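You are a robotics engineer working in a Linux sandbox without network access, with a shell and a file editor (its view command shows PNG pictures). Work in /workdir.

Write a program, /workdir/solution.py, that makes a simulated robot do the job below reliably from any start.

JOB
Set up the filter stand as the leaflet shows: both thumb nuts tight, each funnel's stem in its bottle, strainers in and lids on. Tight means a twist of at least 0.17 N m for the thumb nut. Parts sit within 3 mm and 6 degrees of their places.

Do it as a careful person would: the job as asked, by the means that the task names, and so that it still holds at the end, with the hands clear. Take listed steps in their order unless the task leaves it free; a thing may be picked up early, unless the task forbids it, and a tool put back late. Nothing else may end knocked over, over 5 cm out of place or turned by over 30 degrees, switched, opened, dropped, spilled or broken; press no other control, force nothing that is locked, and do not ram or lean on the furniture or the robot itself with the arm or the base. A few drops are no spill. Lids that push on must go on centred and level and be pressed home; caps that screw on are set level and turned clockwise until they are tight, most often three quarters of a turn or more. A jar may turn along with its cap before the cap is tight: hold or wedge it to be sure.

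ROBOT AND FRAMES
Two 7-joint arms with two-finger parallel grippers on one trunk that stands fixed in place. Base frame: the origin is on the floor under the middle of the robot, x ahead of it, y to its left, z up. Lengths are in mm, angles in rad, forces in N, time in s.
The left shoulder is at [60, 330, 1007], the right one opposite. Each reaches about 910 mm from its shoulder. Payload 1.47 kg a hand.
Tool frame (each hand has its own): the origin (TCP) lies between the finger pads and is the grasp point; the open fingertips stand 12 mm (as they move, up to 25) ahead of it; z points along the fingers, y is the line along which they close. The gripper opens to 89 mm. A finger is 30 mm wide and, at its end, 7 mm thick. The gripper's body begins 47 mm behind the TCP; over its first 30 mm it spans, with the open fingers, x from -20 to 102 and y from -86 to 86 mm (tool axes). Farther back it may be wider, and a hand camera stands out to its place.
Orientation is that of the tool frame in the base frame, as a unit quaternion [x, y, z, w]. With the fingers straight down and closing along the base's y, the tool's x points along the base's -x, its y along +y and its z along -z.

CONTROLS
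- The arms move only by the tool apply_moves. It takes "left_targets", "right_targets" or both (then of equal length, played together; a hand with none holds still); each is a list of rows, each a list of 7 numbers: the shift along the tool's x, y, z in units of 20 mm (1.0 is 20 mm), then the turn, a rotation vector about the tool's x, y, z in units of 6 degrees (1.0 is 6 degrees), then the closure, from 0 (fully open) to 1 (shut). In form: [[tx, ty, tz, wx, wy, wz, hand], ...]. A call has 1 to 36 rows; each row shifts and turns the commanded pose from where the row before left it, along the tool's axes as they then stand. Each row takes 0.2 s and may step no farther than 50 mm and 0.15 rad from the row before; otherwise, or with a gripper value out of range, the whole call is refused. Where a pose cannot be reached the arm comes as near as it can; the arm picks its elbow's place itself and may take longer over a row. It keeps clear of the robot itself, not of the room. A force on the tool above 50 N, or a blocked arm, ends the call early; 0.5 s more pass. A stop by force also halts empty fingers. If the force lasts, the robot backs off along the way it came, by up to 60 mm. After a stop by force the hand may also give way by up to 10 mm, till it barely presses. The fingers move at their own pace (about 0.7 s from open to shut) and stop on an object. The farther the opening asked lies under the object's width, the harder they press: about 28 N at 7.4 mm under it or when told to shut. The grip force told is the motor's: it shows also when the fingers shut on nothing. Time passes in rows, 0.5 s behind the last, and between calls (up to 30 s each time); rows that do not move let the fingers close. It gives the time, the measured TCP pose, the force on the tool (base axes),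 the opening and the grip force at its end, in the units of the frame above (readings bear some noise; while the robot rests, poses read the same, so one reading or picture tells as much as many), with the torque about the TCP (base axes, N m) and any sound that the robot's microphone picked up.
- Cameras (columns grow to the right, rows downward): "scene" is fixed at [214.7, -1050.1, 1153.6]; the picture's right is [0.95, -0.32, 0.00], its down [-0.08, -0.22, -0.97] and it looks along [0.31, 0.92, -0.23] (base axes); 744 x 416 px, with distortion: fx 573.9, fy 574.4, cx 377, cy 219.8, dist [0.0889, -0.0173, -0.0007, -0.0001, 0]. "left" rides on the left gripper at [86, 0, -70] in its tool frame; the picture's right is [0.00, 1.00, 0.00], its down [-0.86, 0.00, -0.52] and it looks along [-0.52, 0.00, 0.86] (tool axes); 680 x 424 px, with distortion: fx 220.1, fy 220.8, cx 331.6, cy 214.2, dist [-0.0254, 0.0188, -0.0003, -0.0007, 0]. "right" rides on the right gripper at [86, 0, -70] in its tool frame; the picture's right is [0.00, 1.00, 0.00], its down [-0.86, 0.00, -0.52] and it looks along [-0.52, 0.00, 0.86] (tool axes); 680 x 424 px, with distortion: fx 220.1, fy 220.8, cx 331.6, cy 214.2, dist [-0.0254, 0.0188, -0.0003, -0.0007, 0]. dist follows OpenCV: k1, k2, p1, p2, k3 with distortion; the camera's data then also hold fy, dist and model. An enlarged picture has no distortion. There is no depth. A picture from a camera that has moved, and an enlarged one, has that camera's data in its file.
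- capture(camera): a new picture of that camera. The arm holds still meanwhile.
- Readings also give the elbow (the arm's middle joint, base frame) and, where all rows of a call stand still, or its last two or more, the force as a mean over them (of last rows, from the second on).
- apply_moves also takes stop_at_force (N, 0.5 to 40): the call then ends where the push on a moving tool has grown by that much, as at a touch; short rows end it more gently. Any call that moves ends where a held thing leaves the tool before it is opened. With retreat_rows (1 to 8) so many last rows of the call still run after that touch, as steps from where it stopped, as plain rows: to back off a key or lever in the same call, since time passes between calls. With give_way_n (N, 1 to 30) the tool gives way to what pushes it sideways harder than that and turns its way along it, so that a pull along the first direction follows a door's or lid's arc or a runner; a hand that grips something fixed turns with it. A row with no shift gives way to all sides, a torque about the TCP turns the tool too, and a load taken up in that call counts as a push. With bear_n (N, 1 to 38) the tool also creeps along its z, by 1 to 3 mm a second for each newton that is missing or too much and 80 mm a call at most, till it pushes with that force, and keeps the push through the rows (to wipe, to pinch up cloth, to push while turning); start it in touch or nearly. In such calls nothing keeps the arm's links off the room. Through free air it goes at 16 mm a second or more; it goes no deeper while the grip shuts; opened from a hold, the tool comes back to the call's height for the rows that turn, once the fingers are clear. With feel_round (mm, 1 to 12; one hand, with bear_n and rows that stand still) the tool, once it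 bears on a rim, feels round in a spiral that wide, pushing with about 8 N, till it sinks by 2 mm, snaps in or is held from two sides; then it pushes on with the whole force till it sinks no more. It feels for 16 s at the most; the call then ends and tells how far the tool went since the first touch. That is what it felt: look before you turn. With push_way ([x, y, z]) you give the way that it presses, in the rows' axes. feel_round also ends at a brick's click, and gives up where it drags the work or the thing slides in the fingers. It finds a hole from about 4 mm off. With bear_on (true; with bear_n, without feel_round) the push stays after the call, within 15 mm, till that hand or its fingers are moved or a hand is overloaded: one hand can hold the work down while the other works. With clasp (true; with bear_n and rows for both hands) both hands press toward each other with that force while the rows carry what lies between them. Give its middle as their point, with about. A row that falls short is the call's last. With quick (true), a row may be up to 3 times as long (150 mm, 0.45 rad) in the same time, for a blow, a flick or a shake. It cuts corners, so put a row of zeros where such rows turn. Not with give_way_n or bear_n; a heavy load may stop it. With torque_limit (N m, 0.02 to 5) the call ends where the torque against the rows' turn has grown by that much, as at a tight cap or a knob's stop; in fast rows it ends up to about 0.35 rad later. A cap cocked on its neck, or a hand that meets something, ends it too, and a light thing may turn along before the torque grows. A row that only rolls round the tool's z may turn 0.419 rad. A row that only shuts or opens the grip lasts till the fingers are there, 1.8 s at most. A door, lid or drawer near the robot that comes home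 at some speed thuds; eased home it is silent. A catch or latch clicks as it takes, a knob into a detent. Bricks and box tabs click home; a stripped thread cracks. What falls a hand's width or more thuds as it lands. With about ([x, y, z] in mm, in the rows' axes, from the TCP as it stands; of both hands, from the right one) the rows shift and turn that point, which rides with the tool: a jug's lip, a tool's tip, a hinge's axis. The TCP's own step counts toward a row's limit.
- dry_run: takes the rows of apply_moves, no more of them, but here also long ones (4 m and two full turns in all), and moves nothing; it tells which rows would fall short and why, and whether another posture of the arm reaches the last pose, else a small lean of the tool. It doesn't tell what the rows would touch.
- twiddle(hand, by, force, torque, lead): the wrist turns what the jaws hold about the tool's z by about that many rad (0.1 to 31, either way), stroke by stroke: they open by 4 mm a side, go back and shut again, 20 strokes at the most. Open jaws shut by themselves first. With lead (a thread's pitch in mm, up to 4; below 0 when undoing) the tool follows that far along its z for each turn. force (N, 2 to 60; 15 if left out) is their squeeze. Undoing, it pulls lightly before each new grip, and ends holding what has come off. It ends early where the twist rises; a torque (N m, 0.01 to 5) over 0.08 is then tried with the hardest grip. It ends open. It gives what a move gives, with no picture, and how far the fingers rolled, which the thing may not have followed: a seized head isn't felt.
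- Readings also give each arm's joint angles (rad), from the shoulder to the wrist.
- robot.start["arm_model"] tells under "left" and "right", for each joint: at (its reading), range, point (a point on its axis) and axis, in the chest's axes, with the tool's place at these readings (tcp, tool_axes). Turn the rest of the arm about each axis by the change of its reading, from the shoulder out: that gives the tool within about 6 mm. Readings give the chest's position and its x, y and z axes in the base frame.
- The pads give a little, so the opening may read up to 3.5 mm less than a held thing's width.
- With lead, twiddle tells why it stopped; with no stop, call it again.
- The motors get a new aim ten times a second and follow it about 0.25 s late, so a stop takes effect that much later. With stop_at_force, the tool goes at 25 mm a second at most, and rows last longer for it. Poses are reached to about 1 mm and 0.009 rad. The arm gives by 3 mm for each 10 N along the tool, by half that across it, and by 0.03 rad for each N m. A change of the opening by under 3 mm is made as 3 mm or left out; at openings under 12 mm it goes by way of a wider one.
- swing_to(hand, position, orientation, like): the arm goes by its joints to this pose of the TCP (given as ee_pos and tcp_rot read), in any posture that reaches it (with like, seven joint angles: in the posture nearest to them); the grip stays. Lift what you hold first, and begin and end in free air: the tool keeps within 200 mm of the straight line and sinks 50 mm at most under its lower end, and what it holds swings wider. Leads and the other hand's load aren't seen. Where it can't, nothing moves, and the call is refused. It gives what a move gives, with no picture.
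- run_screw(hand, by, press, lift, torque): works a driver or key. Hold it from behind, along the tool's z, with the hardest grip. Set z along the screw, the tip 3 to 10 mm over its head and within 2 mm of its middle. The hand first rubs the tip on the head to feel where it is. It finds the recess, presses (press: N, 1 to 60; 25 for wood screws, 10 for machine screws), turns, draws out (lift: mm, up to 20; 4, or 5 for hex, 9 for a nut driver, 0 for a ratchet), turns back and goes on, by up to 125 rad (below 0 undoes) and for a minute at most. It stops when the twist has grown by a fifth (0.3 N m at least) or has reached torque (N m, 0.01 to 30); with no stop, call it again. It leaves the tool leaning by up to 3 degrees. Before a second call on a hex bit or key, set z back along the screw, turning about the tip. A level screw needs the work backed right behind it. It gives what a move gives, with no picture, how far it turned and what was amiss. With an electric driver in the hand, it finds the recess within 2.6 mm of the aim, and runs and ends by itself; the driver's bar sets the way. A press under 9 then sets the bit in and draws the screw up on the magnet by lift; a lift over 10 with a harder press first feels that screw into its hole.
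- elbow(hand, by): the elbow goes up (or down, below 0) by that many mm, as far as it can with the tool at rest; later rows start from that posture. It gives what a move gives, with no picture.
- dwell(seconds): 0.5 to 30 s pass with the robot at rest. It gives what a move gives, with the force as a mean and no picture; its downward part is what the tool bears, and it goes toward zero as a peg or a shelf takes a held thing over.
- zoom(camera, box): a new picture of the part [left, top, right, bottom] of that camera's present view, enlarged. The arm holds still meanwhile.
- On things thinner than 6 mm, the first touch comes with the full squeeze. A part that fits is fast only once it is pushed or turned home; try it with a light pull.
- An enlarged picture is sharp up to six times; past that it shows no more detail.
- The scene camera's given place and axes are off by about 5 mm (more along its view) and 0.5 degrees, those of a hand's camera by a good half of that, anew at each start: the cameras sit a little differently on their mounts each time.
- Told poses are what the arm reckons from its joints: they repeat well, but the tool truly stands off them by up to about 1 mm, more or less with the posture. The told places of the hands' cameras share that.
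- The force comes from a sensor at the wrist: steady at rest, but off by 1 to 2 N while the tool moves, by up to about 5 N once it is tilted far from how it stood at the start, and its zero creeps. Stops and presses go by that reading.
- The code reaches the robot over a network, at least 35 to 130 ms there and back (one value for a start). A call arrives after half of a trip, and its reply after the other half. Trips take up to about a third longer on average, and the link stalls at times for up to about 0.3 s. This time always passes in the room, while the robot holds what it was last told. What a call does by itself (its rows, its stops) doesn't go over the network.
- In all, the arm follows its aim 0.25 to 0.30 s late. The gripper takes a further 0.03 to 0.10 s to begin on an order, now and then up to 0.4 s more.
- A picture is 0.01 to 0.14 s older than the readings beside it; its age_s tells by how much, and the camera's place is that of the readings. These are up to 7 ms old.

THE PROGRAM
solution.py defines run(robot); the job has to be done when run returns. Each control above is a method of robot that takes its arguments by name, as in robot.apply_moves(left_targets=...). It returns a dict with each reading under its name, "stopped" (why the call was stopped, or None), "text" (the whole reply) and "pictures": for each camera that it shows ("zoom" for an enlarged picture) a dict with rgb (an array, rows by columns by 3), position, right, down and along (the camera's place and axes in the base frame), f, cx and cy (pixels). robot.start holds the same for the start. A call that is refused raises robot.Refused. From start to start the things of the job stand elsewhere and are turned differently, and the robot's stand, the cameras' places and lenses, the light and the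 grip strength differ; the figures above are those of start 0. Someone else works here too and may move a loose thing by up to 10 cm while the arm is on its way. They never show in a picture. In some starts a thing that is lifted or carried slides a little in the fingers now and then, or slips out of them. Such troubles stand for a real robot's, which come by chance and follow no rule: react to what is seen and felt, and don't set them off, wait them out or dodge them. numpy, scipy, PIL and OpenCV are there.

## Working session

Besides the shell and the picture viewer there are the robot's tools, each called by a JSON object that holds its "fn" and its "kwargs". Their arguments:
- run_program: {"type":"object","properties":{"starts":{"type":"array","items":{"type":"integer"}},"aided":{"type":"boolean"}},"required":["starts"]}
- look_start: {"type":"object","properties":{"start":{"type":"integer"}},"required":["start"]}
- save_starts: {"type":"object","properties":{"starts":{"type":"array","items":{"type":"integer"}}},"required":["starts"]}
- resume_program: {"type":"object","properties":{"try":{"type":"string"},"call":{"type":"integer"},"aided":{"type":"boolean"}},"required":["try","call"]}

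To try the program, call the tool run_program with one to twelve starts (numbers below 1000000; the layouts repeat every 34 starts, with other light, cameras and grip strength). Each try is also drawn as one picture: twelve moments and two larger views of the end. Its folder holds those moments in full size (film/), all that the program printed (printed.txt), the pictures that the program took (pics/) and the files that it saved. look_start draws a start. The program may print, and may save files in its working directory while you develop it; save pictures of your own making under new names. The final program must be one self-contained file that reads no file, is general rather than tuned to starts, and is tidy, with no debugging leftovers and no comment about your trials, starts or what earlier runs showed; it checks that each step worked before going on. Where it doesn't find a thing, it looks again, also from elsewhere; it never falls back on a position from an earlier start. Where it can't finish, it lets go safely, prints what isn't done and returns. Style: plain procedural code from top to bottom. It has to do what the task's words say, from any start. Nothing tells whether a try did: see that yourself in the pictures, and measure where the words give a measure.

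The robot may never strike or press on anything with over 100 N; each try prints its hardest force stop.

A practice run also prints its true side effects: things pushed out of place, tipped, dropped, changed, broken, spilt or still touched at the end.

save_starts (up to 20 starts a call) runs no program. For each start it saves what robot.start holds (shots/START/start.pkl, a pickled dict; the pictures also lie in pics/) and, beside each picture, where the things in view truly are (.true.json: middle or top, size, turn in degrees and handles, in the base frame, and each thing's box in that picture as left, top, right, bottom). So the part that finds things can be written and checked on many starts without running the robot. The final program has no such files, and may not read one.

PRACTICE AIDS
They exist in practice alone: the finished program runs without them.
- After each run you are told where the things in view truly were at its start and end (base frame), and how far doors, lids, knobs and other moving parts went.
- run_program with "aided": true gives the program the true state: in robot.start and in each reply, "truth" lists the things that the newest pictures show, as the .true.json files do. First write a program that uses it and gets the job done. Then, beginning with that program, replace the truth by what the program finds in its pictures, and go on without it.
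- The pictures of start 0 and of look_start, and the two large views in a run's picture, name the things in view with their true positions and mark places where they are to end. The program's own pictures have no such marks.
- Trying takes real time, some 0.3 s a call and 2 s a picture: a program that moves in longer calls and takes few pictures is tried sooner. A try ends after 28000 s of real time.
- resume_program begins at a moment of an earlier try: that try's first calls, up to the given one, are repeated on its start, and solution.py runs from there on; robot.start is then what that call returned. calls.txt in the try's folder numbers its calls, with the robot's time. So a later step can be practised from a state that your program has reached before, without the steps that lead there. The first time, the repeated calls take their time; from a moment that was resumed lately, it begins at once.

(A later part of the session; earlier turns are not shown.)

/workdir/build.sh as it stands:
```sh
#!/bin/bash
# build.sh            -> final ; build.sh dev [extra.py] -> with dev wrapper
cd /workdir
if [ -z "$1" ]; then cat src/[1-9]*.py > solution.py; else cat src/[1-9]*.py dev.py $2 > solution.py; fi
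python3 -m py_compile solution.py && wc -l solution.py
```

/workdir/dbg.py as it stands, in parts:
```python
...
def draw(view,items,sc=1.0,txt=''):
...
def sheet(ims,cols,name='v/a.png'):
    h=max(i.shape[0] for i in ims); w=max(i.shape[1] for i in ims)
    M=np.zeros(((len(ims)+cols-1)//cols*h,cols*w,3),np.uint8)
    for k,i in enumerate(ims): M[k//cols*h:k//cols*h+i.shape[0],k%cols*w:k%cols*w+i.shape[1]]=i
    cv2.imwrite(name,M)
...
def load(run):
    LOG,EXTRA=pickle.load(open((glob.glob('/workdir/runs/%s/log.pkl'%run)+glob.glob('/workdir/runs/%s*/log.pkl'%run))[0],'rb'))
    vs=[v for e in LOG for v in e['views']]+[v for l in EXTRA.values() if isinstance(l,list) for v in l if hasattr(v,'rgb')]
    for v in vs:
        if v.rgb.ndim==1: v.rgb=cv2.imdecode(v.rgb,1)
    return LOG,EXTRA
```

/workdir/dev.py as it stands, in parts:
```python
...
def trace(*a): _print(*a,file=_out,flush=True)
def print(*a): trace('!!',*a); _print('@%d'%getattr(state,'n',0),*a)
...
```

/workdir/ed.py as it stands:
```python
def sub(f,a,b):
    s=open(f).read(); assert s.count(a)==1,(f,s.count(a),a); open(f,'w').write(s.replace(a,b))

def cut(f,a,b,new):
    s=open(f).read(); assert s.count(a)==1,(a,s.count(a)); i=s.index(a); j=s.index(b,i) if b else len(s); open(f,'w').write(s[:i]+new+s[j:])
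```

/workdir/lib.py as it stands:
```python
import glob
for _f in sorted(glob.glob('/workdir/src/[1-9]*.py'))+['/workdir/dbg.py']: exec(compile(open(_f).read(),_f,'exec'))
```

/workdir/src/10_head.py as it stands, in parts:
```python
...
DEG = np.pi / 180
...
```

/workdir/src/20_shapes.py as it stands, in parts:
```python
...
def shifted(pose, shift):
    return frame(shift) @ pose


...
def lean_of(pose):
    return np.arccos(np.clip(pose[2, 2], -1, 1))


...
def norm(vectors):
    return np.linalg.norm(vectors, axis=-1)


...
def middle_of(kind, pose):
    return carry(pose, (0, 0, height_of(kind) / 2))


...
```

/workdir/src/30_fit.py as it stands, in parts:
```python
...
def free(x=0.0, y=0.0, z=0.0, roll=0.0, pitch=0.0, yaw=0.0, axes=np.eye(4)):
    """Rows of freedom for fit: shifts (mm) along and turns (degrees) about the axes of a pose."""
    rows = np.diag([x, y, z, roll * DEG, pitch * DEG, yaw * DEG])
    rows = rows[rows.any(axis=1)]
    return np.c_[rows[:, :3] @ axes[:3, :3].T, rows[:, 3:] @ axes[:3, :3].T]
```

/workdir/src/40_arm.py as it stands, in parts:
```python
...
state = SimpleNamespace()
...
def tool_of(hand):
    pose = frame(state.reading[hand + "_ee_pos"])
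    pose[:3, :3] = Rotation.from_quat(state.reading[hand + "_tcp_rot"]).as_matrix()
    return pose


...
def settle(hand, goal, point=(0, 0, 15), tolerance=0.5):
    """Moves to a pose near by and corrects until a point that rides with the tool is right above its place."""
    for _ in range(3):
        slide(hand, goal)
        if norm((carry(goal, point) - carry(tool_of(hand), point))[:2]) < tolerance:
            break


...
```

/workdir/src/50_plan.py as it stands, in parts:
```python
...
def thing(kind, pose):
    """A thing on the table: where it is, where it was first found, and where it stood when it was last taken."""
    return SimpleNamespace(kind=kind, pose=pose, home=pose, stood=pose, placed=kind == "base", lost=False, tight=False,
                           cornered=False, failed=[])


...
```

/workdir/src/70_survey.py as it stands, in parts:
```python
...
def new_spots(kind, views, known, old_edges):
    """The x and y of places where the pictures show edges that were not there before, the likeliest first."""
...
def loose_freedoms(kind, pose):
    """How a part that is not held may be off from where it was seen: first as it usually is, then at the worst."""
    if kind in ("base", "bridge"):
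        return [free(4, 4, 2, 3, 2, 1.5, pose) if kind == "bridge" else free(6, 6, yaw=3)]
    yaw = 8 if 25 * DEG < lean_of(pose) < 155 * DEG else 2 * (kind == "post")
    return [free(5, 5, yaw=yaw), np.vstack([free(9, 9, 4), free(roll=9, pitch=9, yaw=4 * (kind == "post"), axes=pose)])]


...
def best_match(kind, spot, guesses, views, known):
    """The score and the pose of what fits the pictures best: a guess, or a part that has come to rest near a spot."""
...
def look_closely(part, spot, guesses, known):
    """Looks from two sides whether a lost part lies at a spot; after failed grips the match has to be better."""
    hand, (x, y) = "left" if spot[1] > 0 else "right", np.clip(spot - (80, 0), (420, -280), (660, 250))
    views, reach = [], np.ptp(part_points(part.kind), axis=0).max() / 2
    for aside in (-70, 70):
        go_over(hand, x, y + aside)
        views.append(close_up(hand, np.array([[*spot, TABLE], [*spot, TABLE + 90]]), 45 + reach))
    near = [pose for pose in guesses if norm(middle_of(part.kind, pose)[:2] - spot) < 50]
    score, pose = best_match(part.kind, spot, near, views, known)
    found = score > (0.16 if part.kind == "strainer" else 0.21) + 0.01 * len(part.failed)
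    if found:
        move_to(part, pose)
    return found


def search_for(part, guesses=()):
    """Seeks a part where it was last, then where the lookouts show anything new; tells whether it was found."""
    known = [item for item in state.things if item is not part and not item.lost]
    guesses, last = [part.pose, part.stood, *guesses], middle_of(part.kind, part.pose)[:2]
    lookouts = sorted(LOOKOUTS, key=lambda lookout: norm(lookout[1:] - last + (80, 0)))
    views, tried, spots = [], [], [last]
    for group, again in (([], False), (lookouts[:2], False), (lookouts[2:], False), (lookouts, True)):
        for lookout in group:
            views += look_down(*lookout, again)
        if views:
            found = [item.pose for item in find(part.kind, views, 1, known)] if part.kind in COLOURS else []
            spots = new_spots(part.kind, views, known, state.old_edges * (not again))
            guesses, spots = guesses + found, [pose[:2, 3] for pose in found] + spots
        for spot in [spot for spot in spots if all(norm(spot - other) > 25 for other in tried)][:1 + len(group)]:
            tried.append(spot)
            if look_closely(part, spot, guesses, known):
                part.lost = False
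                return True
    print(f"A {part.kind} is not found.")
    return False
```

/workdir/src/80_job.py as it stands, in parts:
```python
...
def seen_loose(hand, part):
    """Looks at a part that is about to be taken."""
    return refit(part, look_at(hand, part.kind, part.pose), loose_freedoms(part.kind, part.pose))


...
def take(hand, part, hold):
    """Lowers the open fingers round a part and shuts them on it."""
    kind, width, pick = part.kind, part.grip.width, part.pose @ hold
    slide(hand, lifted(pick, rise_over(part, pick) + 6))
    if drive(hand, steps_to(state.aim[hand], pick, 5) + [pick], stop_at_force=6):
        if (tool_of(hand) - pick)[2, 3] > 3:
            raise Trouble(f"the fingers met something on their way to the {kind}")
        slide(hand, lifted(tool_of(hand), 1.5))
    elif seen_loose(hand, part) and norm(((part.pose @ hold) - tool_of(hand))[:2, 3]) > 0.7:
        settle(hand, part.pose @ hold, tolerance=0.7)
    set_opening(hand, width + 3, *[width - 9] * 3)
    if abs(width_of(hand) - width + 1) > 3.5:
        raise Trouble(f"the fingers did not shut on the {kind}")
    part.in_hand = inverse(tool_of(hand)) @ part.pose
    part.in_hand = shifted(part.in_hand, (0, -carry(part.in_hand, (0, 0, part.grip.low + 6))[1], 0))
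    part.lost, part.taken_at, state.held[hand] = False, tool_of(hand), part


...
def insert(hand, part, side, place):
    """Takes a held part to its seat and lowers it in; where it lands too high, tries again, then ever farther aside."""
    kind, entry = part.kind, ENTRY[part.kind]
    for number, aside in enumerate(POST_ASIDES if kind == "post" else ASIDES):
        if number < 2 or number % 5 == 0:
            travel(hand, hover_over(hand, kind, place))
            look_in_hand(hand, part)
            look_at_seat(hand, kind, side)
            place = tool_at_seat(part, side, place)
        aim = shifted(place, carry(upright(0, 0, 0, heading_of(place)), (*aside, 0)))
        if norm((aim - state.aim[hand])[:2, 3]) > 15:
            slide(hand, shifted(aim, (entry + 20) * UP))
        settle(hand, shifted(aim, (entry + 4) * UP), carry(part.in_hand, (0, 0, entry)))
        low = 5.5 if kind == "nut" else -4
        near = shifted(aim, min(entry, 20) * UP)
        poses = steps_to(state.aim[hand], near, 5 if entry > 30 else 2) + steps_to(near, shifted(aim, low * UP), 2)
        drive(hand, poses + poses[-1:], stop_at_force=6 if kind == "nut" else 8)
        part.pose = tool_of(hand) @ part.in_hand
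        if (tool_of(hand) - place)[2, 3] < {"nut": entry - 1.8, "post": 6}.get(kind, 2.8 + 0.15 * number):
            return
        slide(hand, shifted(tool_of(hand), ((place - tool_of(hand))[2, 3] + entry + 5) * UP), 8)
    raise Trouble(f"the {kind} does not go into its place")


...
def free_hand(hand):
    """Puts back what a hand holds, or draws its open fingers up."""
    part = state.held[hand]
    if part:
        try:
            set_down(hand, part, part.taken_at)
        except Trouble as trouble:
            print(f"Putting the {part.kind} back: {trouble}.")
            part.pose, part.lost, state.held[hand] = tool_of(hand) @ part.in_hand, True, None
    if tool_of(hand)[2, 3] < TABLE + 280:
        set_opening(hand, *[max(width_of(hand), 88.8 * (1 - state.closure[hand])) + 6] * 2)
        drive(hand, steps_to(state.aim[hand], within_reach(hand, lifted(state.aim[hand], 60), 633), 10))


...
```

View /workdir/v/a.png

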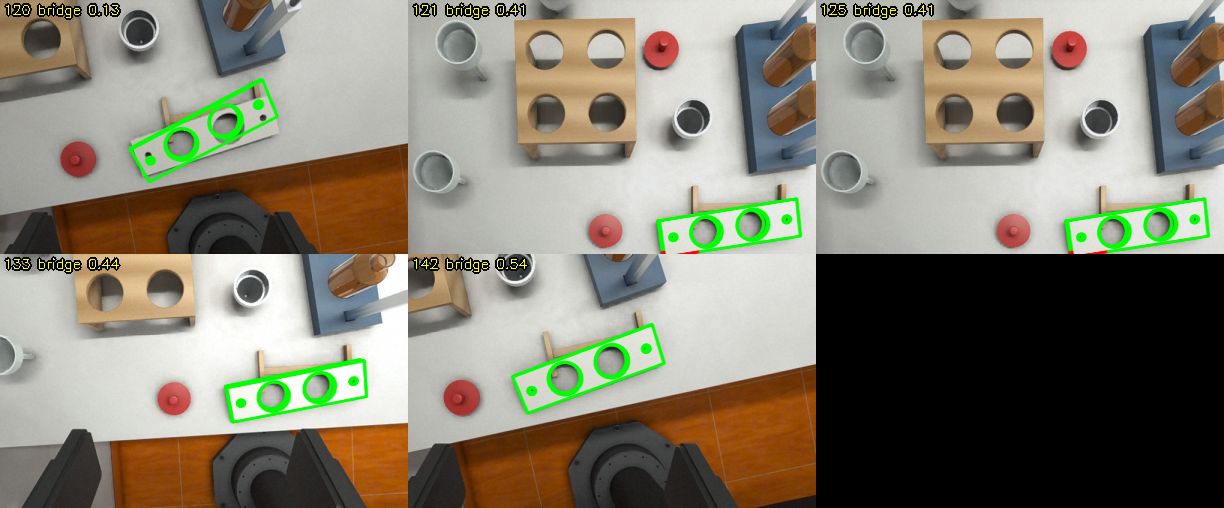

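```bash
cd /workdir && python3 - <<'EOF'
from ed import sub
sub('src/70_survey.py','''            spots = new_spots(part.kind, views, known, state.old_edges * (not again))
            guesses, spots = guesses + found, [pose[:2, 3] for pose in found] + spots
        for spot in [spot for spot in spots if all(norm(spot - other) > 25 for other in tried)][:1 + len(group)]:
''','''            fresh = [spot for spot in new_spots(part.kind, views, known, state.old_edges * (not again))
                     if all(norm(spot - other) > 25 for other in tried)]
            guesses, spots = guesses + found, [pose[:2, 3] for pose in found] + fresh
        for spot in spots[:1 + len(group)]:
''')
sub('src/70_survey.py','''    score, pose = best_match(part.kind, spot, near, views, known)
''','''    score, pose = best_match(part.kind, spot, near, views, known)
    if score > 0.1:
        score, pose = best_match(part.kind, middle_of(part.kind, pose)[:2], [pose], views, known)
''')
sub('src/70_survey.py','''    """Looks from two sides whether a lost part lies at a spot; after failed grips the match has to be better."""
''','''    """Looks from two sides whether a lost part lies at a spot; after failed grips the match has to be better.

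    A first match may cover only some of the part, so a second one is sought round it.
    """
''')
sub('src/70_survey.py','''    if kind in ("base", "bridge"):
        return [free(4, 4, 2, 3, 2, 1.5, pose) if kind == "bridge" else free(6, 6, yaw=3)]
''','''    if kind == "base":
        return [free(6, 6, yaw=3)]
    if kind == "bridge":
        return [free(4, 4, 2, 3, 2, 1.5, pose), free(10, 10, 4, 10, 3, 8, pose)]
''')
sub('src/80_job.py','''    elif seen_loose(hand, part) and norm(((part.pose @ hold) - tool_of(hand))[:2, 3]) > 0.7:
        settle(hand, part.pose @ hold, tolerance=0.7)
''','''    elif seen_loose(hand, part) and norm((part.pose @ hold - tool_of(hand))[:2, 3]) > 0.7:
        settle(hand, shifted(pick, (part.pose @ hold - pick)[:3, 3] * (1, 1, 0)), tolerance=0.7)
''')
sub('src/80_job.py','''            part.pose, part.lost, state.held[hand] = tool_of(hand) @ part.in_hand, True, None
    if tool_of''','''            part.pose = tool_of(hand) @ part.in_hand
        part.lost, state.held[hand] = True, None
    if tool_of''')
EOF
cat > t47.py <<'EOF'
# replay logged matches with the two-round search
from lib import *
import sys,glob,re
for d in sorted(sum([glob.glob('runs/%s*'%p) for p in sys.argv[1:]],[])):
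    try: t=open(d+'/trace.txt').read()
    except: continue
    if ' match' not in t: continue
    LOG,_=load(d[5:])
    for i,e in enumerate(LOG):
        if 'spot' not in e: continue
        k=e['kind']; known=[thing(o.kind,o.pose) for o in e['others']]; t0=time.time()
        s,p=best_match(k,e['spot'],e['guesses'],e['views'],known); o='%s %d %s %.2f'%(d[5:],i,k,s)
        if s>0.1:
            s2,p2=best_match(k,middle_of(k,p)[:2],[p],e['views'],known)
            o+=' -> %.2f moved %.0f turned %.0f lean %.0f'%(s2,norm(middle_of(k,p)-middle_of(k,p2)),np.arccos(np.clip(p[:3,2]@p2[:3,2],-1,1))/DEG,lean_of(p2)/DEG) if p2 is not None else ' -> none'
            print(o,'%.0fs'%(time.time()-t0),flush=True)
EOF
(timeout 550 python3 t47.py 041 037 034 033 > v/o1.txt 2>&1 &); timeout 550 python3 t47.py 02[4-9] 03[0-2] > v/o2.txt 2>&1; sleep 20; cat v/o1.txt v/o2.txt | cut -c1-100
```

```text
033_start101 32 bottle 0.32 -> 0.40 moved 28 turned 180 lean 90 4s
033_start101 43 bottle 0.40 -> 0.46 moved 0 turned 1 lean 89 3s
033_start114 30 bottle 0.22 -> 0.33 moved 28 turned 180 lean 90 3s
033_start114 35 bottle 0.31 -> 0.31 moved 1 turned 1 lean 89 2s
033_start114 46 bottle 0.35 -> 0.35 moved 0 turned 0 lean 90 3s
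033_start114 85 bridge 0.57 -> 0.57 moved 0 turned 0 lean 2 3s
033_start114 123 funnel 0.11 -> 0.11 moved 49 turned 110 lean 180 6s
033_start114 129 funnel 0.36 -> 0.39 moved 1 turned 0 lean 70 5s
033_start118 111 strainer 0.65 -> 0.65 moved 0 turned 0 lean 0 6s
034_start137 131 strainer 0.32 -> 0.41 moved 3 turned 1 lean 57 6s
034_start138 39 bottle 0.42 -> 0.42 moved 0 turned 0 lean 1 4s
034_start139 27 bottle 0.53 -> 0.54 moved 0 turned 0 lean 0 4s
037_start140 137 strainer 0.67 -> 0.67 moved 0 turned 0 lean 0 6s
037_start142 69 bridge 0.44 -> 0.44 moved 0 turned 0 lean 7 3s
037_start142 70 bridge 0.46 -> 0.46 moved 0 turned 0 lean 7 3s
037_start142 71 bridge 0.45 -> 0.45 moved 0 turned 0 lean 7 3s
037_start142 72 bridge 0.45 -> 0.45 moved 0 turned 0 lean 7 2s
037_start142 73 bridge 0.44 -> 0.44 moved 0 turned 0 lean 7 3s
037_start142 74 bridge 0.47 -> 0.42 moved 1 turned 7 lean 6 3s
037_start143 161 lid 0.40 -> 0.40 moved 0 turned 0 lean 1 2s
041_start156 127 strainer 0.23 -> 0.34 moved 5 turned 1 lean 57 7s
041_start158 66 bottle 0.55 -> 0.55 moved 0 turned 0 lean 0 3s
041_start159 230 lid 0.11 -> 0.48 moved 20 turned 138 lean 0 2s
041_start159 232 lid 0.47 -> 0.47 moved 0 turned 0 lean 1 2s
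041_start160 40 bottle 0.29 -> 0.44 moved 28 turned 180 lean 90 4s
041_start160 85 bottle 0.49 -> 0.53 moved 2 turned 0 lean 90 3s
041_start160 120 bridge 0.53 -> 0.53 moved 0 turned 0 lean 4 3s
041_start160 142 bridge 0.53 -> 0.53 moved 0 turned 0 lean 7 6s
041_start161 33 bottle 0.55 -> 0.55 moved 0 turned 0 lean 0 3s
024_start25 0 funnel 0.31 -> 0.31 moved 0 turned 0 lean 70 6s
025_start25 0 funnel 0.31 -> 0.31 moved 1 turned 1 lean 71 6s
026_start46 25 bottle 0.51 -> 0.51 moved 0 turned 0 lean 0 3s
026_start50 28 bottle 0.21 -> 0.39 moved 41 turned 180 lean 90 4s
026_start50 34 bottle 0.38 -> 0.44 moved 2 turned 0 lean 90 3s
026_start50 35 bottle 0.49 -> 0.49 moved 0 turned 0 lean 88 4s
026_start50 36 bottle 0.50 -> 0.50 moved 0 turned 0 lean 89 4s
026_start50 37 bottle 0.52 -> 0.52 moved 0 turned 0 lean 89 3s
026_start50 38 bottle 0.46 -> 0.46 moved 0 turned 0 lean 89 4s
026_start50 39 bottle 0.45 -> 0.45 moved 0 turned 0 lean 89 4s
026_start50 40 bottle 0.37 -> 0.37 moved 0 turned 0 lean 89 4s
026_start50 41 bottle 0.48 -> 0.48 moved 0 turned 0 lean 88 3s
026_start50 42 bottle 0.45 -> 0.45 moved 0 turned 0 lean 88 4s
028_start50 0 bottle 0.21 -> 0.36 moved 41 turned 180 lean 90 3s
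028_start50 6 bottle 0.39 -> 0.48 moved 3 turned 1 lean 89 3s
029_start28 0 lid 0.49 -> 0.52 moved 0 turned 1 lean 1 2s
029_start28 1 bottle 0.35 -> 0.38 moved 3 turned 4 lean 86 3s
029_start28 8 strainer 0.22 -> 0.24 moved 6 turned 2 lean 178 6s
029_start28 9 strainer 0.21 -> 0.24 moved 7 turned 3 lean 177 6s
029_start28 10 strainer 0.24 -> 0.28 moved 2 turned 5 lean 175 5s
029_start28 17 strainer 0.21 -> 0.24 moved 6 turned 3 lean 177 6s
029_start28 18 strainer 0.22 -> 0.23 moved 7 turned 3 lean 177 6s
029_start28 39 strainer 0.12 -> 0.12 moved 22 turned 69 lean 0 5s
029_start28 40 strainer 0.12 -> 0.18 moved 5 turned 3 lean 67 5s
029_start28 46 funnel 0.29 -> 0.29 moved 1 turned 0 lean 71 4s
029_start28 47 funnel 0.35 -> 0.38 moved 1 turned 0 lean 180 5s
029_start28 48 post 0.35 -> 0.63 moved 4 turned 2 lean 92 21s
029_start28 49 strainer 0.10 -> 0.11 moved 4 turned 5 lean 53 8s
029_start28 55 strainer 0.19 -> 0.25 moved 2 turned 5 lean 175 5s
029_start28 56 strainer 0.21 -> 0.24 moved 6 turned 3 lean 177 5s
029_start28 63 strainer 0.12 -> 0.12 moved 4 turned 8 lean 15 5s
029_start28 77 strainer 0.12 -> 0.15 moved 27 turned 122 lean 58 5s
029_start28 78 strainer 0.11 -> 0.17 moved 5 turned 3 lean 67 5s
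030_start28 0 lid 0.49 -> 0.51 moved 0 turned 1 lean 1 2s
030_start28 1 bottle 0.35 -> 0.39 moved 2 turned 3 lean 87 2s
030_start28 8 strainer 0.21 -> 0.24 moved 6 turned 2 lean 178 5s
030_start28 16 funnel 0.29 -> 0.30 moved 1 turned 0 lean 70 4s
030_start28 17 funnel 0.37 -> 0.38 moved 1 turned 0 lean 180 4s
030_start28 18 post 0.31 -> 0.60 moved 5 turned 3 lean 93 17s
030_start28 73 nut 0.32 -> 0.32 moved 0 turned 0 lean 1 2s
030_start28 74 nut 0.32 -> 0.32 moved 0 turned 0 lean 1 2s
030_start28 75 nut 0.37 -> 0.37 moved 0 turned 0 lean 0 2s
030_start28 76 nut 0.34 -> 0.34 moved 0 turned 0 lean 0 2s
030_start28 77 nut 0.41 -> 0.41 moved 0 turned 1 lean 0 2s
030_start28 78 nut 0.42 -> 0.42 moved 0 turned 1 lean 1 2s
030_start28 79 nut 0.37 -> 0.37 moved 0 turned 0 lean 0 2s
030_start28 80 nut 0.37 -> 0.38 moved 0 turned 0 lean 0 2s
030_start28 81 nut 0.31 -> 0.31 moved 0 turned 0 lean 0 2s
031_start28 14 strainer 0.12 -> 0.12 moved 0 turned 0 lean 58 5s
031_start28 15 strainer 0.23 -> 0.27 moved 1 turned 5 lean 175 6s
031_start28 114 funnel 0.35 -> 0.35 moved 0 turned 0 lean 71 5s
031_start28 132 strainer 0.22 -> 0.23 moved 2 turned 1 lean 58 6s
031_start28 152 strainer 0.26 -> 0.26 moved 0 turned 0 lean 58 6s
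032_start29 0 lid 0.27 -> 0.31 moved 1 turned 4 lean 135 2s
032_start29 1 bottle 0.21 -> 0.22 moved 2 turned 1 lean 91 3s
032_start29 25 bottle 0.14 -> 0.14 moved 10 turned 5 lean 91 3s
032_start29 26 bottle 0.12 -> 0.13 moved 7 turned 3 lean 90 3s
032_start29 31 bottle 0.10 -> 0.11 moved 2 turned 0 lean 90 2s
032_start29 50 strainer 0.30 -> 0.31 moved 1 turned 0 lean 58 4s
032_start29 57 funnel 0.26 -> 0.26 moved 0 turned 0 lean 70 4s
032_start29 64 funnel 0.12 -> 0.20 moved 6 turned 3 lean 74 4s
032_start29 72 funnel 0.29 -> 0.29 moved 0 turned 0 lean 180 4s
032_start29 73 post 0.53 -> 0.57 moved 0 turned 0 lean 90 22s
032_start29 74 bottle 0.21 -> 0.23 moved 3 turned 6 lean 87 3s
032_start29 103 bottle 0.40 -> 0.42 moved 1 turned 0 lean 90 3s
032_start29 127 post 0.53 -> 0.53 moved 0 turned 0 lean 90 15s
032_start29 176 funnel 0.37 -> 0.37 moved 0 turned 0 lean 70 5s
032_start29 201 strainer 0.33 -> 0.33 moved 0 turned 0 lean 58 5s
032_start29 204 strainer 0.32 -> 0.32 moved 0 turned 0 lean 58 5s
032_start29 207 strainer 0.34 -> 0.34 moved 0 turned 0 lean 58 5s
032_start29 210 strainer 0.32 -> 0.32 moved 0 turned 0 lean 58 5s
032_start29 213 strainer 0.35 -> 0.35 moved 0 turned 0 lean 58 5s
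032_start29 216 strainer 0.36 -> 0.36 moved 0 turned 0 lean 58 5s
032_start29 219 strainer 0.33 -> 0.33 moved 0 turned 0 lean 58 5s
032_start29 222 strainer 0.32 -> 0.32 moved 1 turned 0 lean 58 5s
032_start29 225 strainer 0.34 -> 0.34 moved 0 turned 0 lean 58 5s
032_start29 228 strainer 0.36 -> 0.36 moved 0 turned 0 lean 58 5s
032_start29 231 strainer 0.33 -> 0.33 moved 0 turned 0 lean 58 5s
```

```bash
cd /workdir && python3 - <<'EOF'
from ed import sub
sub('src/70_survey.py','''        score, pose = best_match(part.kind, middle_of(part.kind, pose)[:2], [pose], views, known)
''','''        second = best_match(part.kind, middle_of(part.kind, pose)[:2], [pose], views, known)
        score, pose = max((score, pose), second, key=first)
''')
EOF
./build.sh dev
```

```text
1793 solution.py
```

{"fn": "run_program", "kwargs": {"starts": [160,162,163,164,165,166]}}

```text
start 160: the program ran to its end; ended at 1131 s after 691 calls; force stops 0; side effects: none; picture: runs/042_start160/film.png
truly, at the start (base frame, mm): filter stand base middle [665.0, 46.0, 752.0], turned 6.0 degrees; funnel bridge middle [475.0, 123.0, 755.0], turned -73.0 degrees; square post middle [775.0, -138.0, 831.0], turned -100.0 degrees; catch bottle middle [524.0, -105.0, 786.0], turned -92.0 degrees; plastic funnel middle [547.0, 538.0, 781.0], turned 159.0 degrees; cone strainer middle [809.0, 380.0, 765.0], turned 74.0 degrees; strainer lid middle [465.0, 313.0, 754.0], turned 121.0 degrees; square post middle [765.0, -197.0, 831.0], turned -100.0 degrees; catch bottle middle [554.0, -237.0, 786.0], turned -38.0 degrees; plastic funnel middle [709.0, 501.0, 781.0], turned -125.0 degrees; cone strainer middle [623.0, 188.0, 765.0], turned -175.0 degrees; strainer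 lid middle [744.0, 222.0, 754.0], turned -167.0 degrees; thumb nut middle [729.0, -130.0, 772.0], turned -100.0 degrees; thumb nut middle [719.0, -189.0, 772.0], turned -100.0 degrees; funnel rack middle [660.0, 350.0, 779.0], turned -90.0 degrees; bridge rest middle [500.0, 100.0, 745.0], turned -90.0 degrees
truly, at the end (base frame, mm): filter stand base middle [665.0, 46.0, 752.0], turned 6.0 degrees; funnel bridge middle [665.0, 46.0, 899.0], turned 7.0 degrees; square post middle [753.0, 56.0, 831.0], turned -84.0 degrees; catch bottle middle [701.0, 50.0, 804.0], turned -70.0 degrees; plastic funnel middle [629.0, 44.0, 878.0], turned 136.0 degrees; cone strainer middle [629.0, 43.0, 904.0], turned 112.0 degrees; strainer lid middle [629.0, 42.0, 938.0], turned 164.0 degrees; square post middle [577.0, 36.0, 831.0], turned -86.0 degrees; catch bottle middle [630.0, 42.0, 804.0], turned -51.0 degrees; plastic funnel middle [700.0, 50.0, 878.0], turned 142.0 degrees; cone strainer middle [700.0, 50.0, 904.0], turned -132.0 degrees; strainer lid middle [701.0, 51.0, 938.0], turned 105.0 degrees; thumb nut middle [753.0, 56.0, 911.0], turned -80.0 degrees; thumb nut middle [577.0, 36.0, 911.0], turned -57.0 degrees; tube connector middle [470.0, -363.0, 746.0], turned 180.0 degrees; tube connector middle [507.0, -341.0, 746.0], turned 180.0 degrees
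@687 The filter stand is set up.

start 162: the program ran to its end; ended at 941 s after 562 calls; force stops 0; side effects: none; picture: runs/042_start162/film.png
truly, at the start (base frame, mm): filter stand base middle [581.0, 2.0, 752.0], turned -92.0 degrees; funnel bridge middle [413.0, -2.0, 756.0], turned -94.0 degrees; square post middle [665.0, -212.0, 831.0], turned -105.0 degrees; catch bottle middle [467.0, -222.0, 786.0], turned -49.0 degrees; plastic funnel middle [598.0, 426.0, 781.0], turned -10.0 degrees; cone strainer middle [532.0, 317.0, 765.0], turned -176.0 degrees; strainer lid middle [413.0, 244.0, 754.0], turned 167.0 degrees; square post middle [649.0, -270.0, 831.0], turned -105.0 degrees; catch bottle middle [741.0, -91.0, 786.0], turned 120.0 degrees; plastic funnel middle [715.0, 171.0, 791.0], turned -92.0 degrees; cone strainer middle [723.0, 41.0, 765.0], turned -96.0 degrees; strainer lid middle [738.0, 388.0, 754.0], turned -78.0 degrees; thumb nut middle [619.0, -200.0, 772.0], turned -105.0 degrees; thumb nut middle [604.0, -258.0, 772.0], turned -105.0 degrees; funnel rack middle [676.0, 212.0, 779.0], turned -92.0 degrees; bridge rest middle [413.0, -2.0, 745.0], turned -94.0 degrees
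truly, at the end (base frame, mm): filter stand base middle [581.0, 2.0, 752.0], turned -92.0 degrees; funnel bridge middle [581.0, 2.0, 899.0], turned -92.0 degrees; square post middle [584.0, 90.0, 831.0], turned -93.0 degrees; catch bottle middle [580.0, -34.0, 804.0], turned -2.0 degrees; plastic funnel middle [580.0, -35.0, 878.0], turned -132.0 degrees; cone strainer middle [581.0, -35.0, 904.0], turned 147.0 degrees; strainer lid middle [583.0, 37.0, 938.0], turned 140.0 degrees; square post middle [578.0, -86.0, 831.0], turned -3.0 degrees; catch bottle middle [582.0, 39.0, 804.0], turned 154.0 degrees; plastic funnel middle [582.0, 37.0, 878.0], turned -167.0 degrees; cone strainer middle [583.0, 37.0, 904.0], turned -84.0 degrees; strainer lid middle [581.0, -34.0, 938.0], turned 180.0 degrees; thumb nut middle [583.0, 90.0, 911.0], turned -49.0 degrees; thumb nut middle [578.0, -86.0, 911.0], turned -63.0 degrees; tube connector middle [420.0, -413.0, 746.0], turned 180.0 degrees; tube connector middle [457.0, -391.0, 746.0], turned 180.0 degrees
@558 The filter stand is set up.

start 163: the program ran to its end; ended at 1163 s after 728 calls; force stops 0; side effects: none; picture: runs/042_start163/film.png
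truly, at the start (base frame, mm): filter stand base middle [621.0, -96.0, 752.0], turned 2.0 degrees; funnel bridge middle [612.0, 17.0, 746.0], turned 0.0 degrees; square post middle [725.0, -230.0, 831.0], turned -98.0 degrees; catch bottle middle [423.0, -166.0, 786.0], turned 78.0 degrees; plastic funnel middle [576.0, 410.0, 781.0], turned 111.0 degrees; cone strainer middle [669.0, 363.0, 765.0], turned 88.0 degrees; strainer lid middle [403.0, 144.0, 754.0], turned -126.0 degrees; square post middle [716.0, -290.0, 831.0], turned -98.0 degrees; catch bottle middle [576.0, -249.0, 786.0], turned 143.0 degrees; plastic funnel middle [404.0, 234.0, 781.0], turned -90.0 degrees; cone strainer middle [532.0, 168.0, 803.0], turned -87.0 degrees; strainer lid middle [399.0, 411.0, 754.0], turned 178.0 degrees; thumb nut middle [678.0, -223.0, 772.0], turned -98.0 degrees; thumb nut middle [669.0, -283.0, 772.0], turned -98.0 degrees; post block middle [699.0, -257.0, 756.0], turned -98.0 degrees; citrus feed bottle middle [625.0, -455.0, 795.0], turned -90.0 degrees
truly, at the end (base frame, mm): filter stand base middle [621.0, -96.0, 752.0], turned 2.0 degrees; funnel bridge middle [620.0, -96.0, 899.0], turned 2.0 degrees; square post middle [709.0, -93.0, 831.0], turned -179.0 degrees; catch bottle middle [585.0, -97.0, 804.0], turned 59.0 degrees; plastic funnel middle [585.0, -97.0, 878.0], turned -98.0 degrees; cone strainer middle [586.0, -96.0, 904.0], turned -5.0 degrees; strainer lid middle [656.0, -94.0, 938.0], turned 160.0 degrees; square post middle [533.0, -99.0, 831.0], turned -91.0 degrees; catch bottle middle [657.0, -95.0, 804.0], turned 125.0 degrees; plastic funnel middle [655.0, -94.0, 878.0], turned -104.0 degrees; cone strainer middle [655.0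, -94.0, 904.0], turned -132.0 degrees; strainer lid middle [585.0, -97.0, 938.0], turned 115.0 degrees; thumb nut middle [709.0, -93.0, 911.0], turned -67.0 degrees; thumb nut middle [533.0, -99.0, 911.0], turned -33.0 degrees; tube connector middle [420.0, -463.0, 746.0], turned 180.0 degrees; tube connector middle [457.0, -441.0, 746.0], turned 180.0 degrees
@510 With a funnel: the funnel is not where it was seen.
@530 found funnel [685. 449. 757.] lean 71
@550 With a funnel: the funnel is out of the fingers.
@561 found funnel [583. -97. 878.] lean 1
@723 The filter stand is set up.

start 164: the program ran to its end; ended at 241 s after 157 calls; force stops 0; side effects: none; picture: runs/042_start164/film.png
truly, at the start (base frame, mm): filter stand base middle [613.0, 147.0, 752.0], turned -91.0 degrees; funnel bridge middle [484.0, 88.0, 756.0], turned -90.0 degrees; square post middle [626.0, -60.0, 831.0], turned -98.0 degrees; catch bottle middle [475.0, -163.0, 786.0], turned 34.0 degrees; plastic funnel middle [726.0, 197.0, 781.0], turned -93.0 degrees; cone strainer middle [701.0, 510.0, 765.0], turned 127.0 degrees; strainer lid middle [536.0, 402.0, 754.0], turned 177.0 degrees; square post middle [617.0, -120.0, 831.0], turned -98.0 degrees; catch bottle middle [482.0, -67.0, 786.0], turned 63.0 degrees; plastic funnel middle [786.0, 350.0, 781.0], turned 102.0 degrees; cone strainer middle [543.0, 479.0, 765.0], turned -104.0 degrees; strainer lid middle [504.0, 264.0, 754.0], turned -170.0 degrees; thumb nut middle [579.0, -54.0, 772.0], turned -98.0 degrees; thumb nut middle [571.0, -113.0, 772.0], turned -98.0 degrees; bridge rest middle [484.0, 88.0, 745.0], turned -90.0 degrees; post block middle [600.0, -87.0, 756.0], turned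 -98.0 degrees
truly, at the end (base frame, mm): filter stand base middle [613.0, 147.0, 752.0], turned -91.0 degrees; funnel bridge middle [483.0, 90.0, 756.0], turned -91.0 degrees; square post middle [627.0, -60.0, 831.0], turned -98.0 degrees; catch bottle middle [614.0, 183.0, 804.0], turned 38.0 degrees; plastic funnel middle [726.0, 197.0, 781.0], turned -93.0 degrees; cone strainer middle [701.0, 510.0, 765.0], turned 127.0 degrees; strainer lid middle [536.0, 402.0, 754.0], turned 177.0 degrees; square post middle [618.0, -120.0, 831.0], turned -98.0 degrees; catch bottle middle [531.0, -31.0, 764.0], turned 128.0 degrees; plastic funnel middle [786.0, 350.0, 781.0], turned 102.0 degrees; cone strainer middle [543.0, 479.0, 765.0], turned -104.0 degrees; strainer lid middle [504.0, 264.0, 754.0], turned -170.0 degrees; thumb nut middle [581.0, -54.0, 772.0], turned -99.0 degrees; thumb nut middle [571.0, -113.0, 772.0], turned -98.0 degrees; tube connector middle [470.0, -363.0, 746.0], turned 180.0 degrees; tube connector middle [507.0, -341.0, 746.0], turned 180.0 degrees
@53 With a bottle: the bottle is out of the fingers.
@66 found bottle [533. -31. 764.] lean 89
@66 With a bottle: no grip reaches the bottle and its place.
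@70 found bottle [533. -31. 764.] lean 90
@109 found bottle [533. -31. 763.] lean 90
@109 With a bottle: no grip reaches the bottle and its place.
@113 found bottle [533. -31. 764.] lean 90
@113 With a bottle: no grip reaches the bottle and its place.
@117 found bottle [533. -32. 764.] lean 89
@117 With a bottle: no grip reaches the bottle and its place.
@121 found bottle [533. -31. 764.] lean 90
@121 With a bottle: no grip reaches the bottle and its place.
@125 found bottle [533. -32. 763.] lean 90
@125 With a bottle: no grip reaches the bottle and its place.
@129 found bottle [533. -32. 764.] lean 89
@129 With a bottle: no grip reaches the bottle and its place.
@133 found bottle [533. -31. 764.] lean 90
@133 With a bottle: no grip reaches the bottle and its place.
@137 found bottle [533. -31. 764.] lean 89
@137 With a bottle: no grip reaches the bottle and its place.
@141 found bottle [533. -31. 764.] lean 90
@141 With a bottle: no grip reaches the bottle and its place.
@145 found bottle [533. -32. 764.] lean 89
@145 With a bottle: no grip reaches the bottle and its place.
@149 found bottle [533. -31. 764.] lean 90
@149 With a bottle: no grip reaches the bottle and its place.
@153 found bottle [533. -31. 763.] lean 90
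@153 With a bottle: no grip reaches the bottle and its place.
@153 Stopped: a bottle could not be put in its place. Not done: bottle, post, post, bridge, nut, nut, funnel, funnel, strainer, strainer, lid, lid.

start 165: the program ran to its end; ended at 1132 s after 689 calls; force stops 0; side effects: none; picture: runs/042_start165/film.png
truly, at the start (base frame, mm): filter stand base middle [618.0, 83.0, 752.0], turned -153.0 degrees; funnel bridge middle [423.0, 42.0, 756.0], turned 71.0 degrees; square post middle [730.0, -77.0, 831.0], turned -90.0 degrees; catch bottle middle [587.0, -161.0, 786.0], turned 44.0 degrees; plastic funnel middle [474.0, 462.0, 781.0], turned -77.0 degrees; cone strainer middle [570.0, 340.0, 803.0], turned -90.0 degrees; strainer lid middle [795.0, 352.0, 754.0], turned 158.0 degrees; square post middle [730.0, -137.0, 831.0], turned -90.0 degrees; catch bottle middle [587.0, -251.0, 786.0], turned 141.0 degrees; plastic funnel middle [384.0, 241.0, 781.0], turned 136.0 degrees; cone strainer middle [574.0, 443.0, 765.0], turned -149.0 degrees; strainer lid middle [480.0, 295.0, 754.0], turned -59.0 degrees; thumb nut middle [683.0, -77.0, 772.0], turned -90.0 degrees; thumb nut middle [683.0, -137.0, 772.0], turned -90.0 degrees; bridge rest middle [450.0, 50.0, 745.0], turned -90.0 degrees; post block middle [708.0, -107.0, 756.0], turned -90.0 degrees
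truly, at the end (base frame, mm): filter stand base middle [618.0, 83.0, 752.0], turned -153.0 degrees; funnel bridge middle [619.0, 82.0, 899.0], turned -153.0 degrees; square post middle [697.0, 122.0, 831.0], turned -63.0 degrees; catch bottle middle [651.0, 99.0, 804.0], turned 95.0 degrees; plastic funnel middle [587.0, 66.0, 878.0], turned -24.0 degrees; cone strainer middle [652.0, 98.0, 904.0], turned -121.0 degrees; strainer lid middle [588.0, 67.0, 938.0], turned 125.0 degrees; square post middle [540.0, 43.0, 831.0], turned -65.0 degrees; catch bottle middle [587.0, 67.0, 804.0], turned 177.0 degrees; plastic funnel middle [651.0, 98.0, 878.0], turned 161.0 degrees; cone strainer middle [587.0, 67.0, 904.0], turned -93.0 degrees; strainer lid middle [653.0, 98.0, 938.0], turned -97.0 degrees; thumb nut middle [697.0, 122.0, 911.0], turned -49.0 degrees; thumb nut middle [540.0, 43.0, 911.0], turned -49.0 degrees; tube connector middle [420.0, -413.0, 746.0], turned 180.0 degrees; tube connector middle [457.0, -391.0, 746.0], turned 180.0 degrees
@685 The filter stand is set up.

start 166: the program ran to its end; ended at 1869 s after 945 calls; force stops 0; side effects: none; picture: runs/042_start166/film.png
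truly, at the start (base frame, mm): filter stand base middle [630.0, 8.0, 752.0], turned -87.0 degrees; funnel bridge middle [493.0, 62.0, 755.0], turned -75.0 degrees; square post middle [751.0, -202.0, 831.0], turned -127.0 degrees; catch bottle middle [565.0, -300.0, 786.0], turned -55.0 degrees; plastic funnel middle [675.0, 420.0, 781.0], turned 170.0 degrees; cone strainer middle [631.0, 292.0, 803.0], turned -89.0 degrees; strainer lid middle [535.0, 259.0, 754.0], turned 27.0 degrees; square post middle [715.0, -250.0, 831.0], turned -127.0 degrees; catch bottle middle [590.0, -180.0, 786.0], turned 164.0 degrees; plastic funnel middle [764.0, 104.0, 781.0], turned -159.0 degrees; cone strainer middle [875.0, 232.0, 765.0], turned 68.0 degrees; strainer lid middle [445.0, 261.0, 754.0], turned 136.0 degrees; thumb nut middle [714.0, -174.0, 772.0], turned -127.0 degrees; thumb nut middle [677.0, -222.0, 772.0], turned -127.0 degrees; tube connector middle [507.0, -441.0, 746.0], turned 180.0 degrees; tube connector middle [470.0, -463.0, 746.0], turned 180.0 degrees
truly, at the end (base frame, mm): filter stand base middle [630.0, 8.0, 752.0], turned -87.0 degrees; funnel bridge middle [629.0, 8.0, 899.0], turned -87.0 degrees; square post middle [634.0, -79.0, 831.0], turned -177.0 degrees; catch bottle middle [628.0, 45.0, 804.0], turned 57.0 degrees; plastic funnel middle [628.0, 45.0, 878.0], turned -124.0 degrees; cone strainer middle [632.0, -27.0, 904.0], turned -147.0 degrees; strainer lid middle [631.0, -27.0, 938.0], turned 20.0 degrees; square post middle [625.0, 96.0, 831.0], turned -90.0 degrees; catch bottle middle [632.0, -27.0, 804.0], turned -173.0 degrees; plastic funnel middle [631.0, -26.0, 878.0], turned 152.0 degrees; cone strainer middle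 [627.0, 44.0, 904.0], turned 34.0 degrees; strainer lid middle [505.0, 129.0, 755.0], turned -163.0 degrees; thumb nut middle [634.0, -79.0, 911.0], turned -84.0 degrees; thumb nut middle [625.0, 96.0, 911.0], turned -86.0 degrees; tube connector middle [470.0, -463.0, 746.0], turned 180.0 degrees; tube connector middle [507.0, -441.0, 746.0], turned 180.0 degrees
@512 With a funnel: the funnel is not where it was seen.
@535 found funnel [803. 424. 758.] lean 71
@702 With a lid: the lid is out of the fingers.
@722 found lid [508. 125. 755.] lean 138
@730 With a lid: the fingers met something on their way to the lid.
@740 found lid [508. 127. 755.] lean 136
@746 With a lid: the fingers met something on their way to the lid.
@754 found lid [507. 126. 756.] lean 136
@764 With a lid: the fingers met something on their way to the lid.
@777 found lid [508. 126. 755.] lean 136
@788 With a lid: the fingers met something on their way to the lid.
@801 found lid [508. 126. 755.] lean 136
@812 With a lid: the fingers met something on their way to the lid.
@825 found lid [508. 126. 756.] lean 136
@831 With a lid: the fingers met something on their way to the lid.
@839 found lid [508. 126. 754.] lean 137
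@845 With a lid: the fingers met something on their way to the lid.
@853 found lid [508. 125. 756.] lean 136
@864 With a lid: the fingers met something on their way to the lid.
@877 found lid [507. 126. 754.] lean 137
@888 With a lid: the fingers met something on their way to the lid.
@901 found lid [506. 127. 755.] lean 136
@921 With a lid: the fingers met something on their way to the lid.
@929 found lid [507. 127. 755.] lean 136
@939 With a lid: the fingers met something on their way to the lid.
@941 Stopped: a lid could not be put in its place. Not done: lid.
```

```bash
cd /workdir; grep -E " match" runs/042_start164/trace.txt | head -3 | cut -c1-100; awk '/@722/,/#731/' runs/042_start166/trace.txt | cut -c1-210 | head -24; grep " grip" runs/042_start166/trace.txt | tail -11 | cut -c1-170
```

```text
  match28 @66 bottle [487. -55.] s 0.36 (array([533., -31., 764.]), 90) 2s
  match29 @66 bottle [533. -31.] s 0.42 (array([533., -31., 764.]), 89) 1s
  match30 @70 bottle [533. -31.] s 0.42 (array([533., -31., 764.]), 90) 1s
  match192 @722 lid [498. 101.] s 0.42 (array([508., 125., 755.]), 138) 1s
  match193 @722 lid [508. 125.] s 0.46 (array([508., 125., 755.]), 138) 1s
!! found lid [508. 125. 755.] lean 138
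 grip right w 14 tilt -136 along 0 head -176 -0 from [499.42 124.15 765.2 ] r[ -4.86 137.83   1.84] rest [ 448.81 -120.    764.56] r[-168.32    0.     63.77] 46.0s
   #723 1228s travel l 2 [419.6, 170.5, 1059.9] F [-0.1, 1.3, 0.4] T [-0.12, 0.04, -0.05] w 88.3 0.0 Ey 363 J [ 0.3 -0.7  0.1  2.5 -0.   0.8  0.2] 
   #724 1230s swing l 0 [474.4, 244.7, 1236.5] F [0.1, 1.2, 0.3] T [-0.09, 0.06, -0.11] w 88.3 0.1 Ey 264 J [-0.3 -0.8  0.3  2.3  0.5  0.8 -0.2] 
   #725 1231s swing l 0 [494.0, 283.3, 1395.2] F [-0.2, 0.8, 0.5] T [0.01, 0.08, -0.1] w 88.3 0.1 Ey 164 J [-0.9 -0.9  0.5  2.   1.   0.8 -0.6] 
   #726 1232s travel l 2 [480.1, 301.0, 1399.1] F [0.2, 1.0, 0.1] T [0.0, 0.05, -0.12] w 88.3 0.1 Ey 161 J [-0.9 -0.9  0.4  2.   0.9  0.8 -0.5] 
   #727 1238s travel r 26 [500.3, 124.4, 830.4] F [0.4, -0.1, -0.5] T [0.0, 0.07, -0.01] w 29.4 0.0 Ey -193 J [ 0.5  0.7  0.4  1.4 -0.2  1.1 -2.3] 
  fit194 @728 seen_loose lid [498.74 125.48 765.2 ] r[ -6.17 137.78   2.34] d [-0.7  1.3  0. ] s 0.66 w 0.48
  fit195 @728 seen_loose lid [499.92 125.6  764.12] r[ -5.23 139.92   2.55] d [ 0.5  1.4 -1.1] s 0.67 w 0.49
   #729 1240s take r 2 [500.1, 126.2, 812.1] F [0.5, -0.2, -0.6] T [0.02, 0.09, 0.0] w 29.4 0.0 Ey -191 J [ 0.5  0.8  0.4  1.4 -0.3  1.  -2.3] 
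   #730 1241s take r 9 [501.0, 126.2, 798.0] F [0.4, -0.8, 1.3] T [-0.05, 0.07, -0.02] w 30.1 0.7 Ey -189 J [ 0.5  0.8  0.4  1.4 -0.3  1.  -2.3] ["stopped in row 6 (right hand): the force on the tool changed by
!! With a lid: the fingers met something on their way to the lid.
   #731 1243s set_opening r 2 [500.6, 126.2, 797.7] F [0.8, -0.2, -0.3] T [0.02, 0.13, -0.01] w 35.8 0.0 Ey -189 J [ 0.5  0.8  0.4  1.4 -0.3  1.  -2.3] 
 grip left w 14 tilt 144 along 0 head 1 -30 from [498.6  126.81 765.09] r[ -3.03 136.23  -2.46] rest [ 472.37 -155.59  764.56] r[ 36.06 134.56 -13.66] 38.4s
 grip right w 14 tilt 144 along 0 head 1 60 from [498.17 126.64 765.34] r[ -2.87 136.14  -2.83] rest [ 475.59 -167.63  764.56] r[-70.87 122.75  26.85] 39.4s
 grip right w 14 tilt -144 along 0 head -178 -0 from [498.45 126.13 764.63] r[ -3.6  136.47  -2.87] rest [ 448.81 -120.    764.56] r[-168.32    0.     63.77] 37.5s
 grip right w 14 tilt 152 along 0 head 2 60 from [498.42 126.26 764.63] r[ -4.13 136.45  -2.65] rest [ 475.59 -127.63  764.56] r[-70.87 122.75  26.85] 40.8s
 grip left w 14 tilt 136 along 0 head 2 -30 from [498.44 126.26 765.31] r[ -3.92 136.19  -3.17] rest [ 472.37 -155.59  764.56] r[ 36.06 134.56 -13.66] 41.6s
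 grip left w 14 tilt 152 along 0 head -9 -30 from [498.51 126.33 764.09] r[ -4.49 136.61  -3.43] rest [ 472.37 -155.59  764.56] r[ 36.06 134.56 -13.66] 38.2s
 grip right w 14 tilt 136 along 0 head 2 60 from [498.5  125.67 765.57] r[ -4.19 136.12  -3.57] rest [ 475.59 -167.63  764.56] r[-70.87 122.75  26.85] 35.6s
 grip right w 14 tilt -128 along 0 head 171 -0 from [498.26 126.18 763.96] r[ -3.94 136.65  -4.22] rest [ 448.81 -120.    764.56] r[-168.32    0.     63.77] 34.1s
 grip right w 14 tilt -152 along 0 head -178 90 from [497.28 126.91 764.85] r[ -4.13 136.26  -3.72] rest [ 480.   -151.19  764.56] r[103.12 103.12 -39.07] 35.1s
 grip left w 14 tilt -136 along 0 head -172 -30 from [496.24 127.68 764.85] r[-11.59 135.78  -0.72] rest [ 487.63 -164.41  764.56] r[-153.73   41.19   58.24] 42.5s
 grip right w 14 tilt -152 along 0 head 171 90 from [497.53 127.61 765.03] r[ -4.37 136.22  -5.38] rest [ 480.   -151.19  764.56] r[103.12 103.12 -39.07] 37.5s
```

```bash
cd /workdir && python3 - <<'EOF'
from lib import *
ims=[]
LOG,_=load('042_start164'); e=LOG[29]
for v in e['views']: ims.append(draw(v,[(e['kind'],e['result'][0],e['others'])],0.62,'164'))
del LOG
LOG,_=load('042_start166'); e=LOG[193]
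ims.append(draw(e['views'][0],[],0.62,'166')); 
e=LOG[195]; ims.append(draw(e['views'][0],[],0.62,'166')); ims.append(draw(e['views'][0],[(e['kind'],e['result'][0],e['others'])],0.62,'166'))
k=[i for i,e in enumerate(LOG) if i>196 and 'spot' not in e and e['kind']=='lid']; ims.append(draw(LOG[k[0]]['views'][0],[],0.62,'166'))
sheet(ims,3)
EOF
```

```text
(no output)
```

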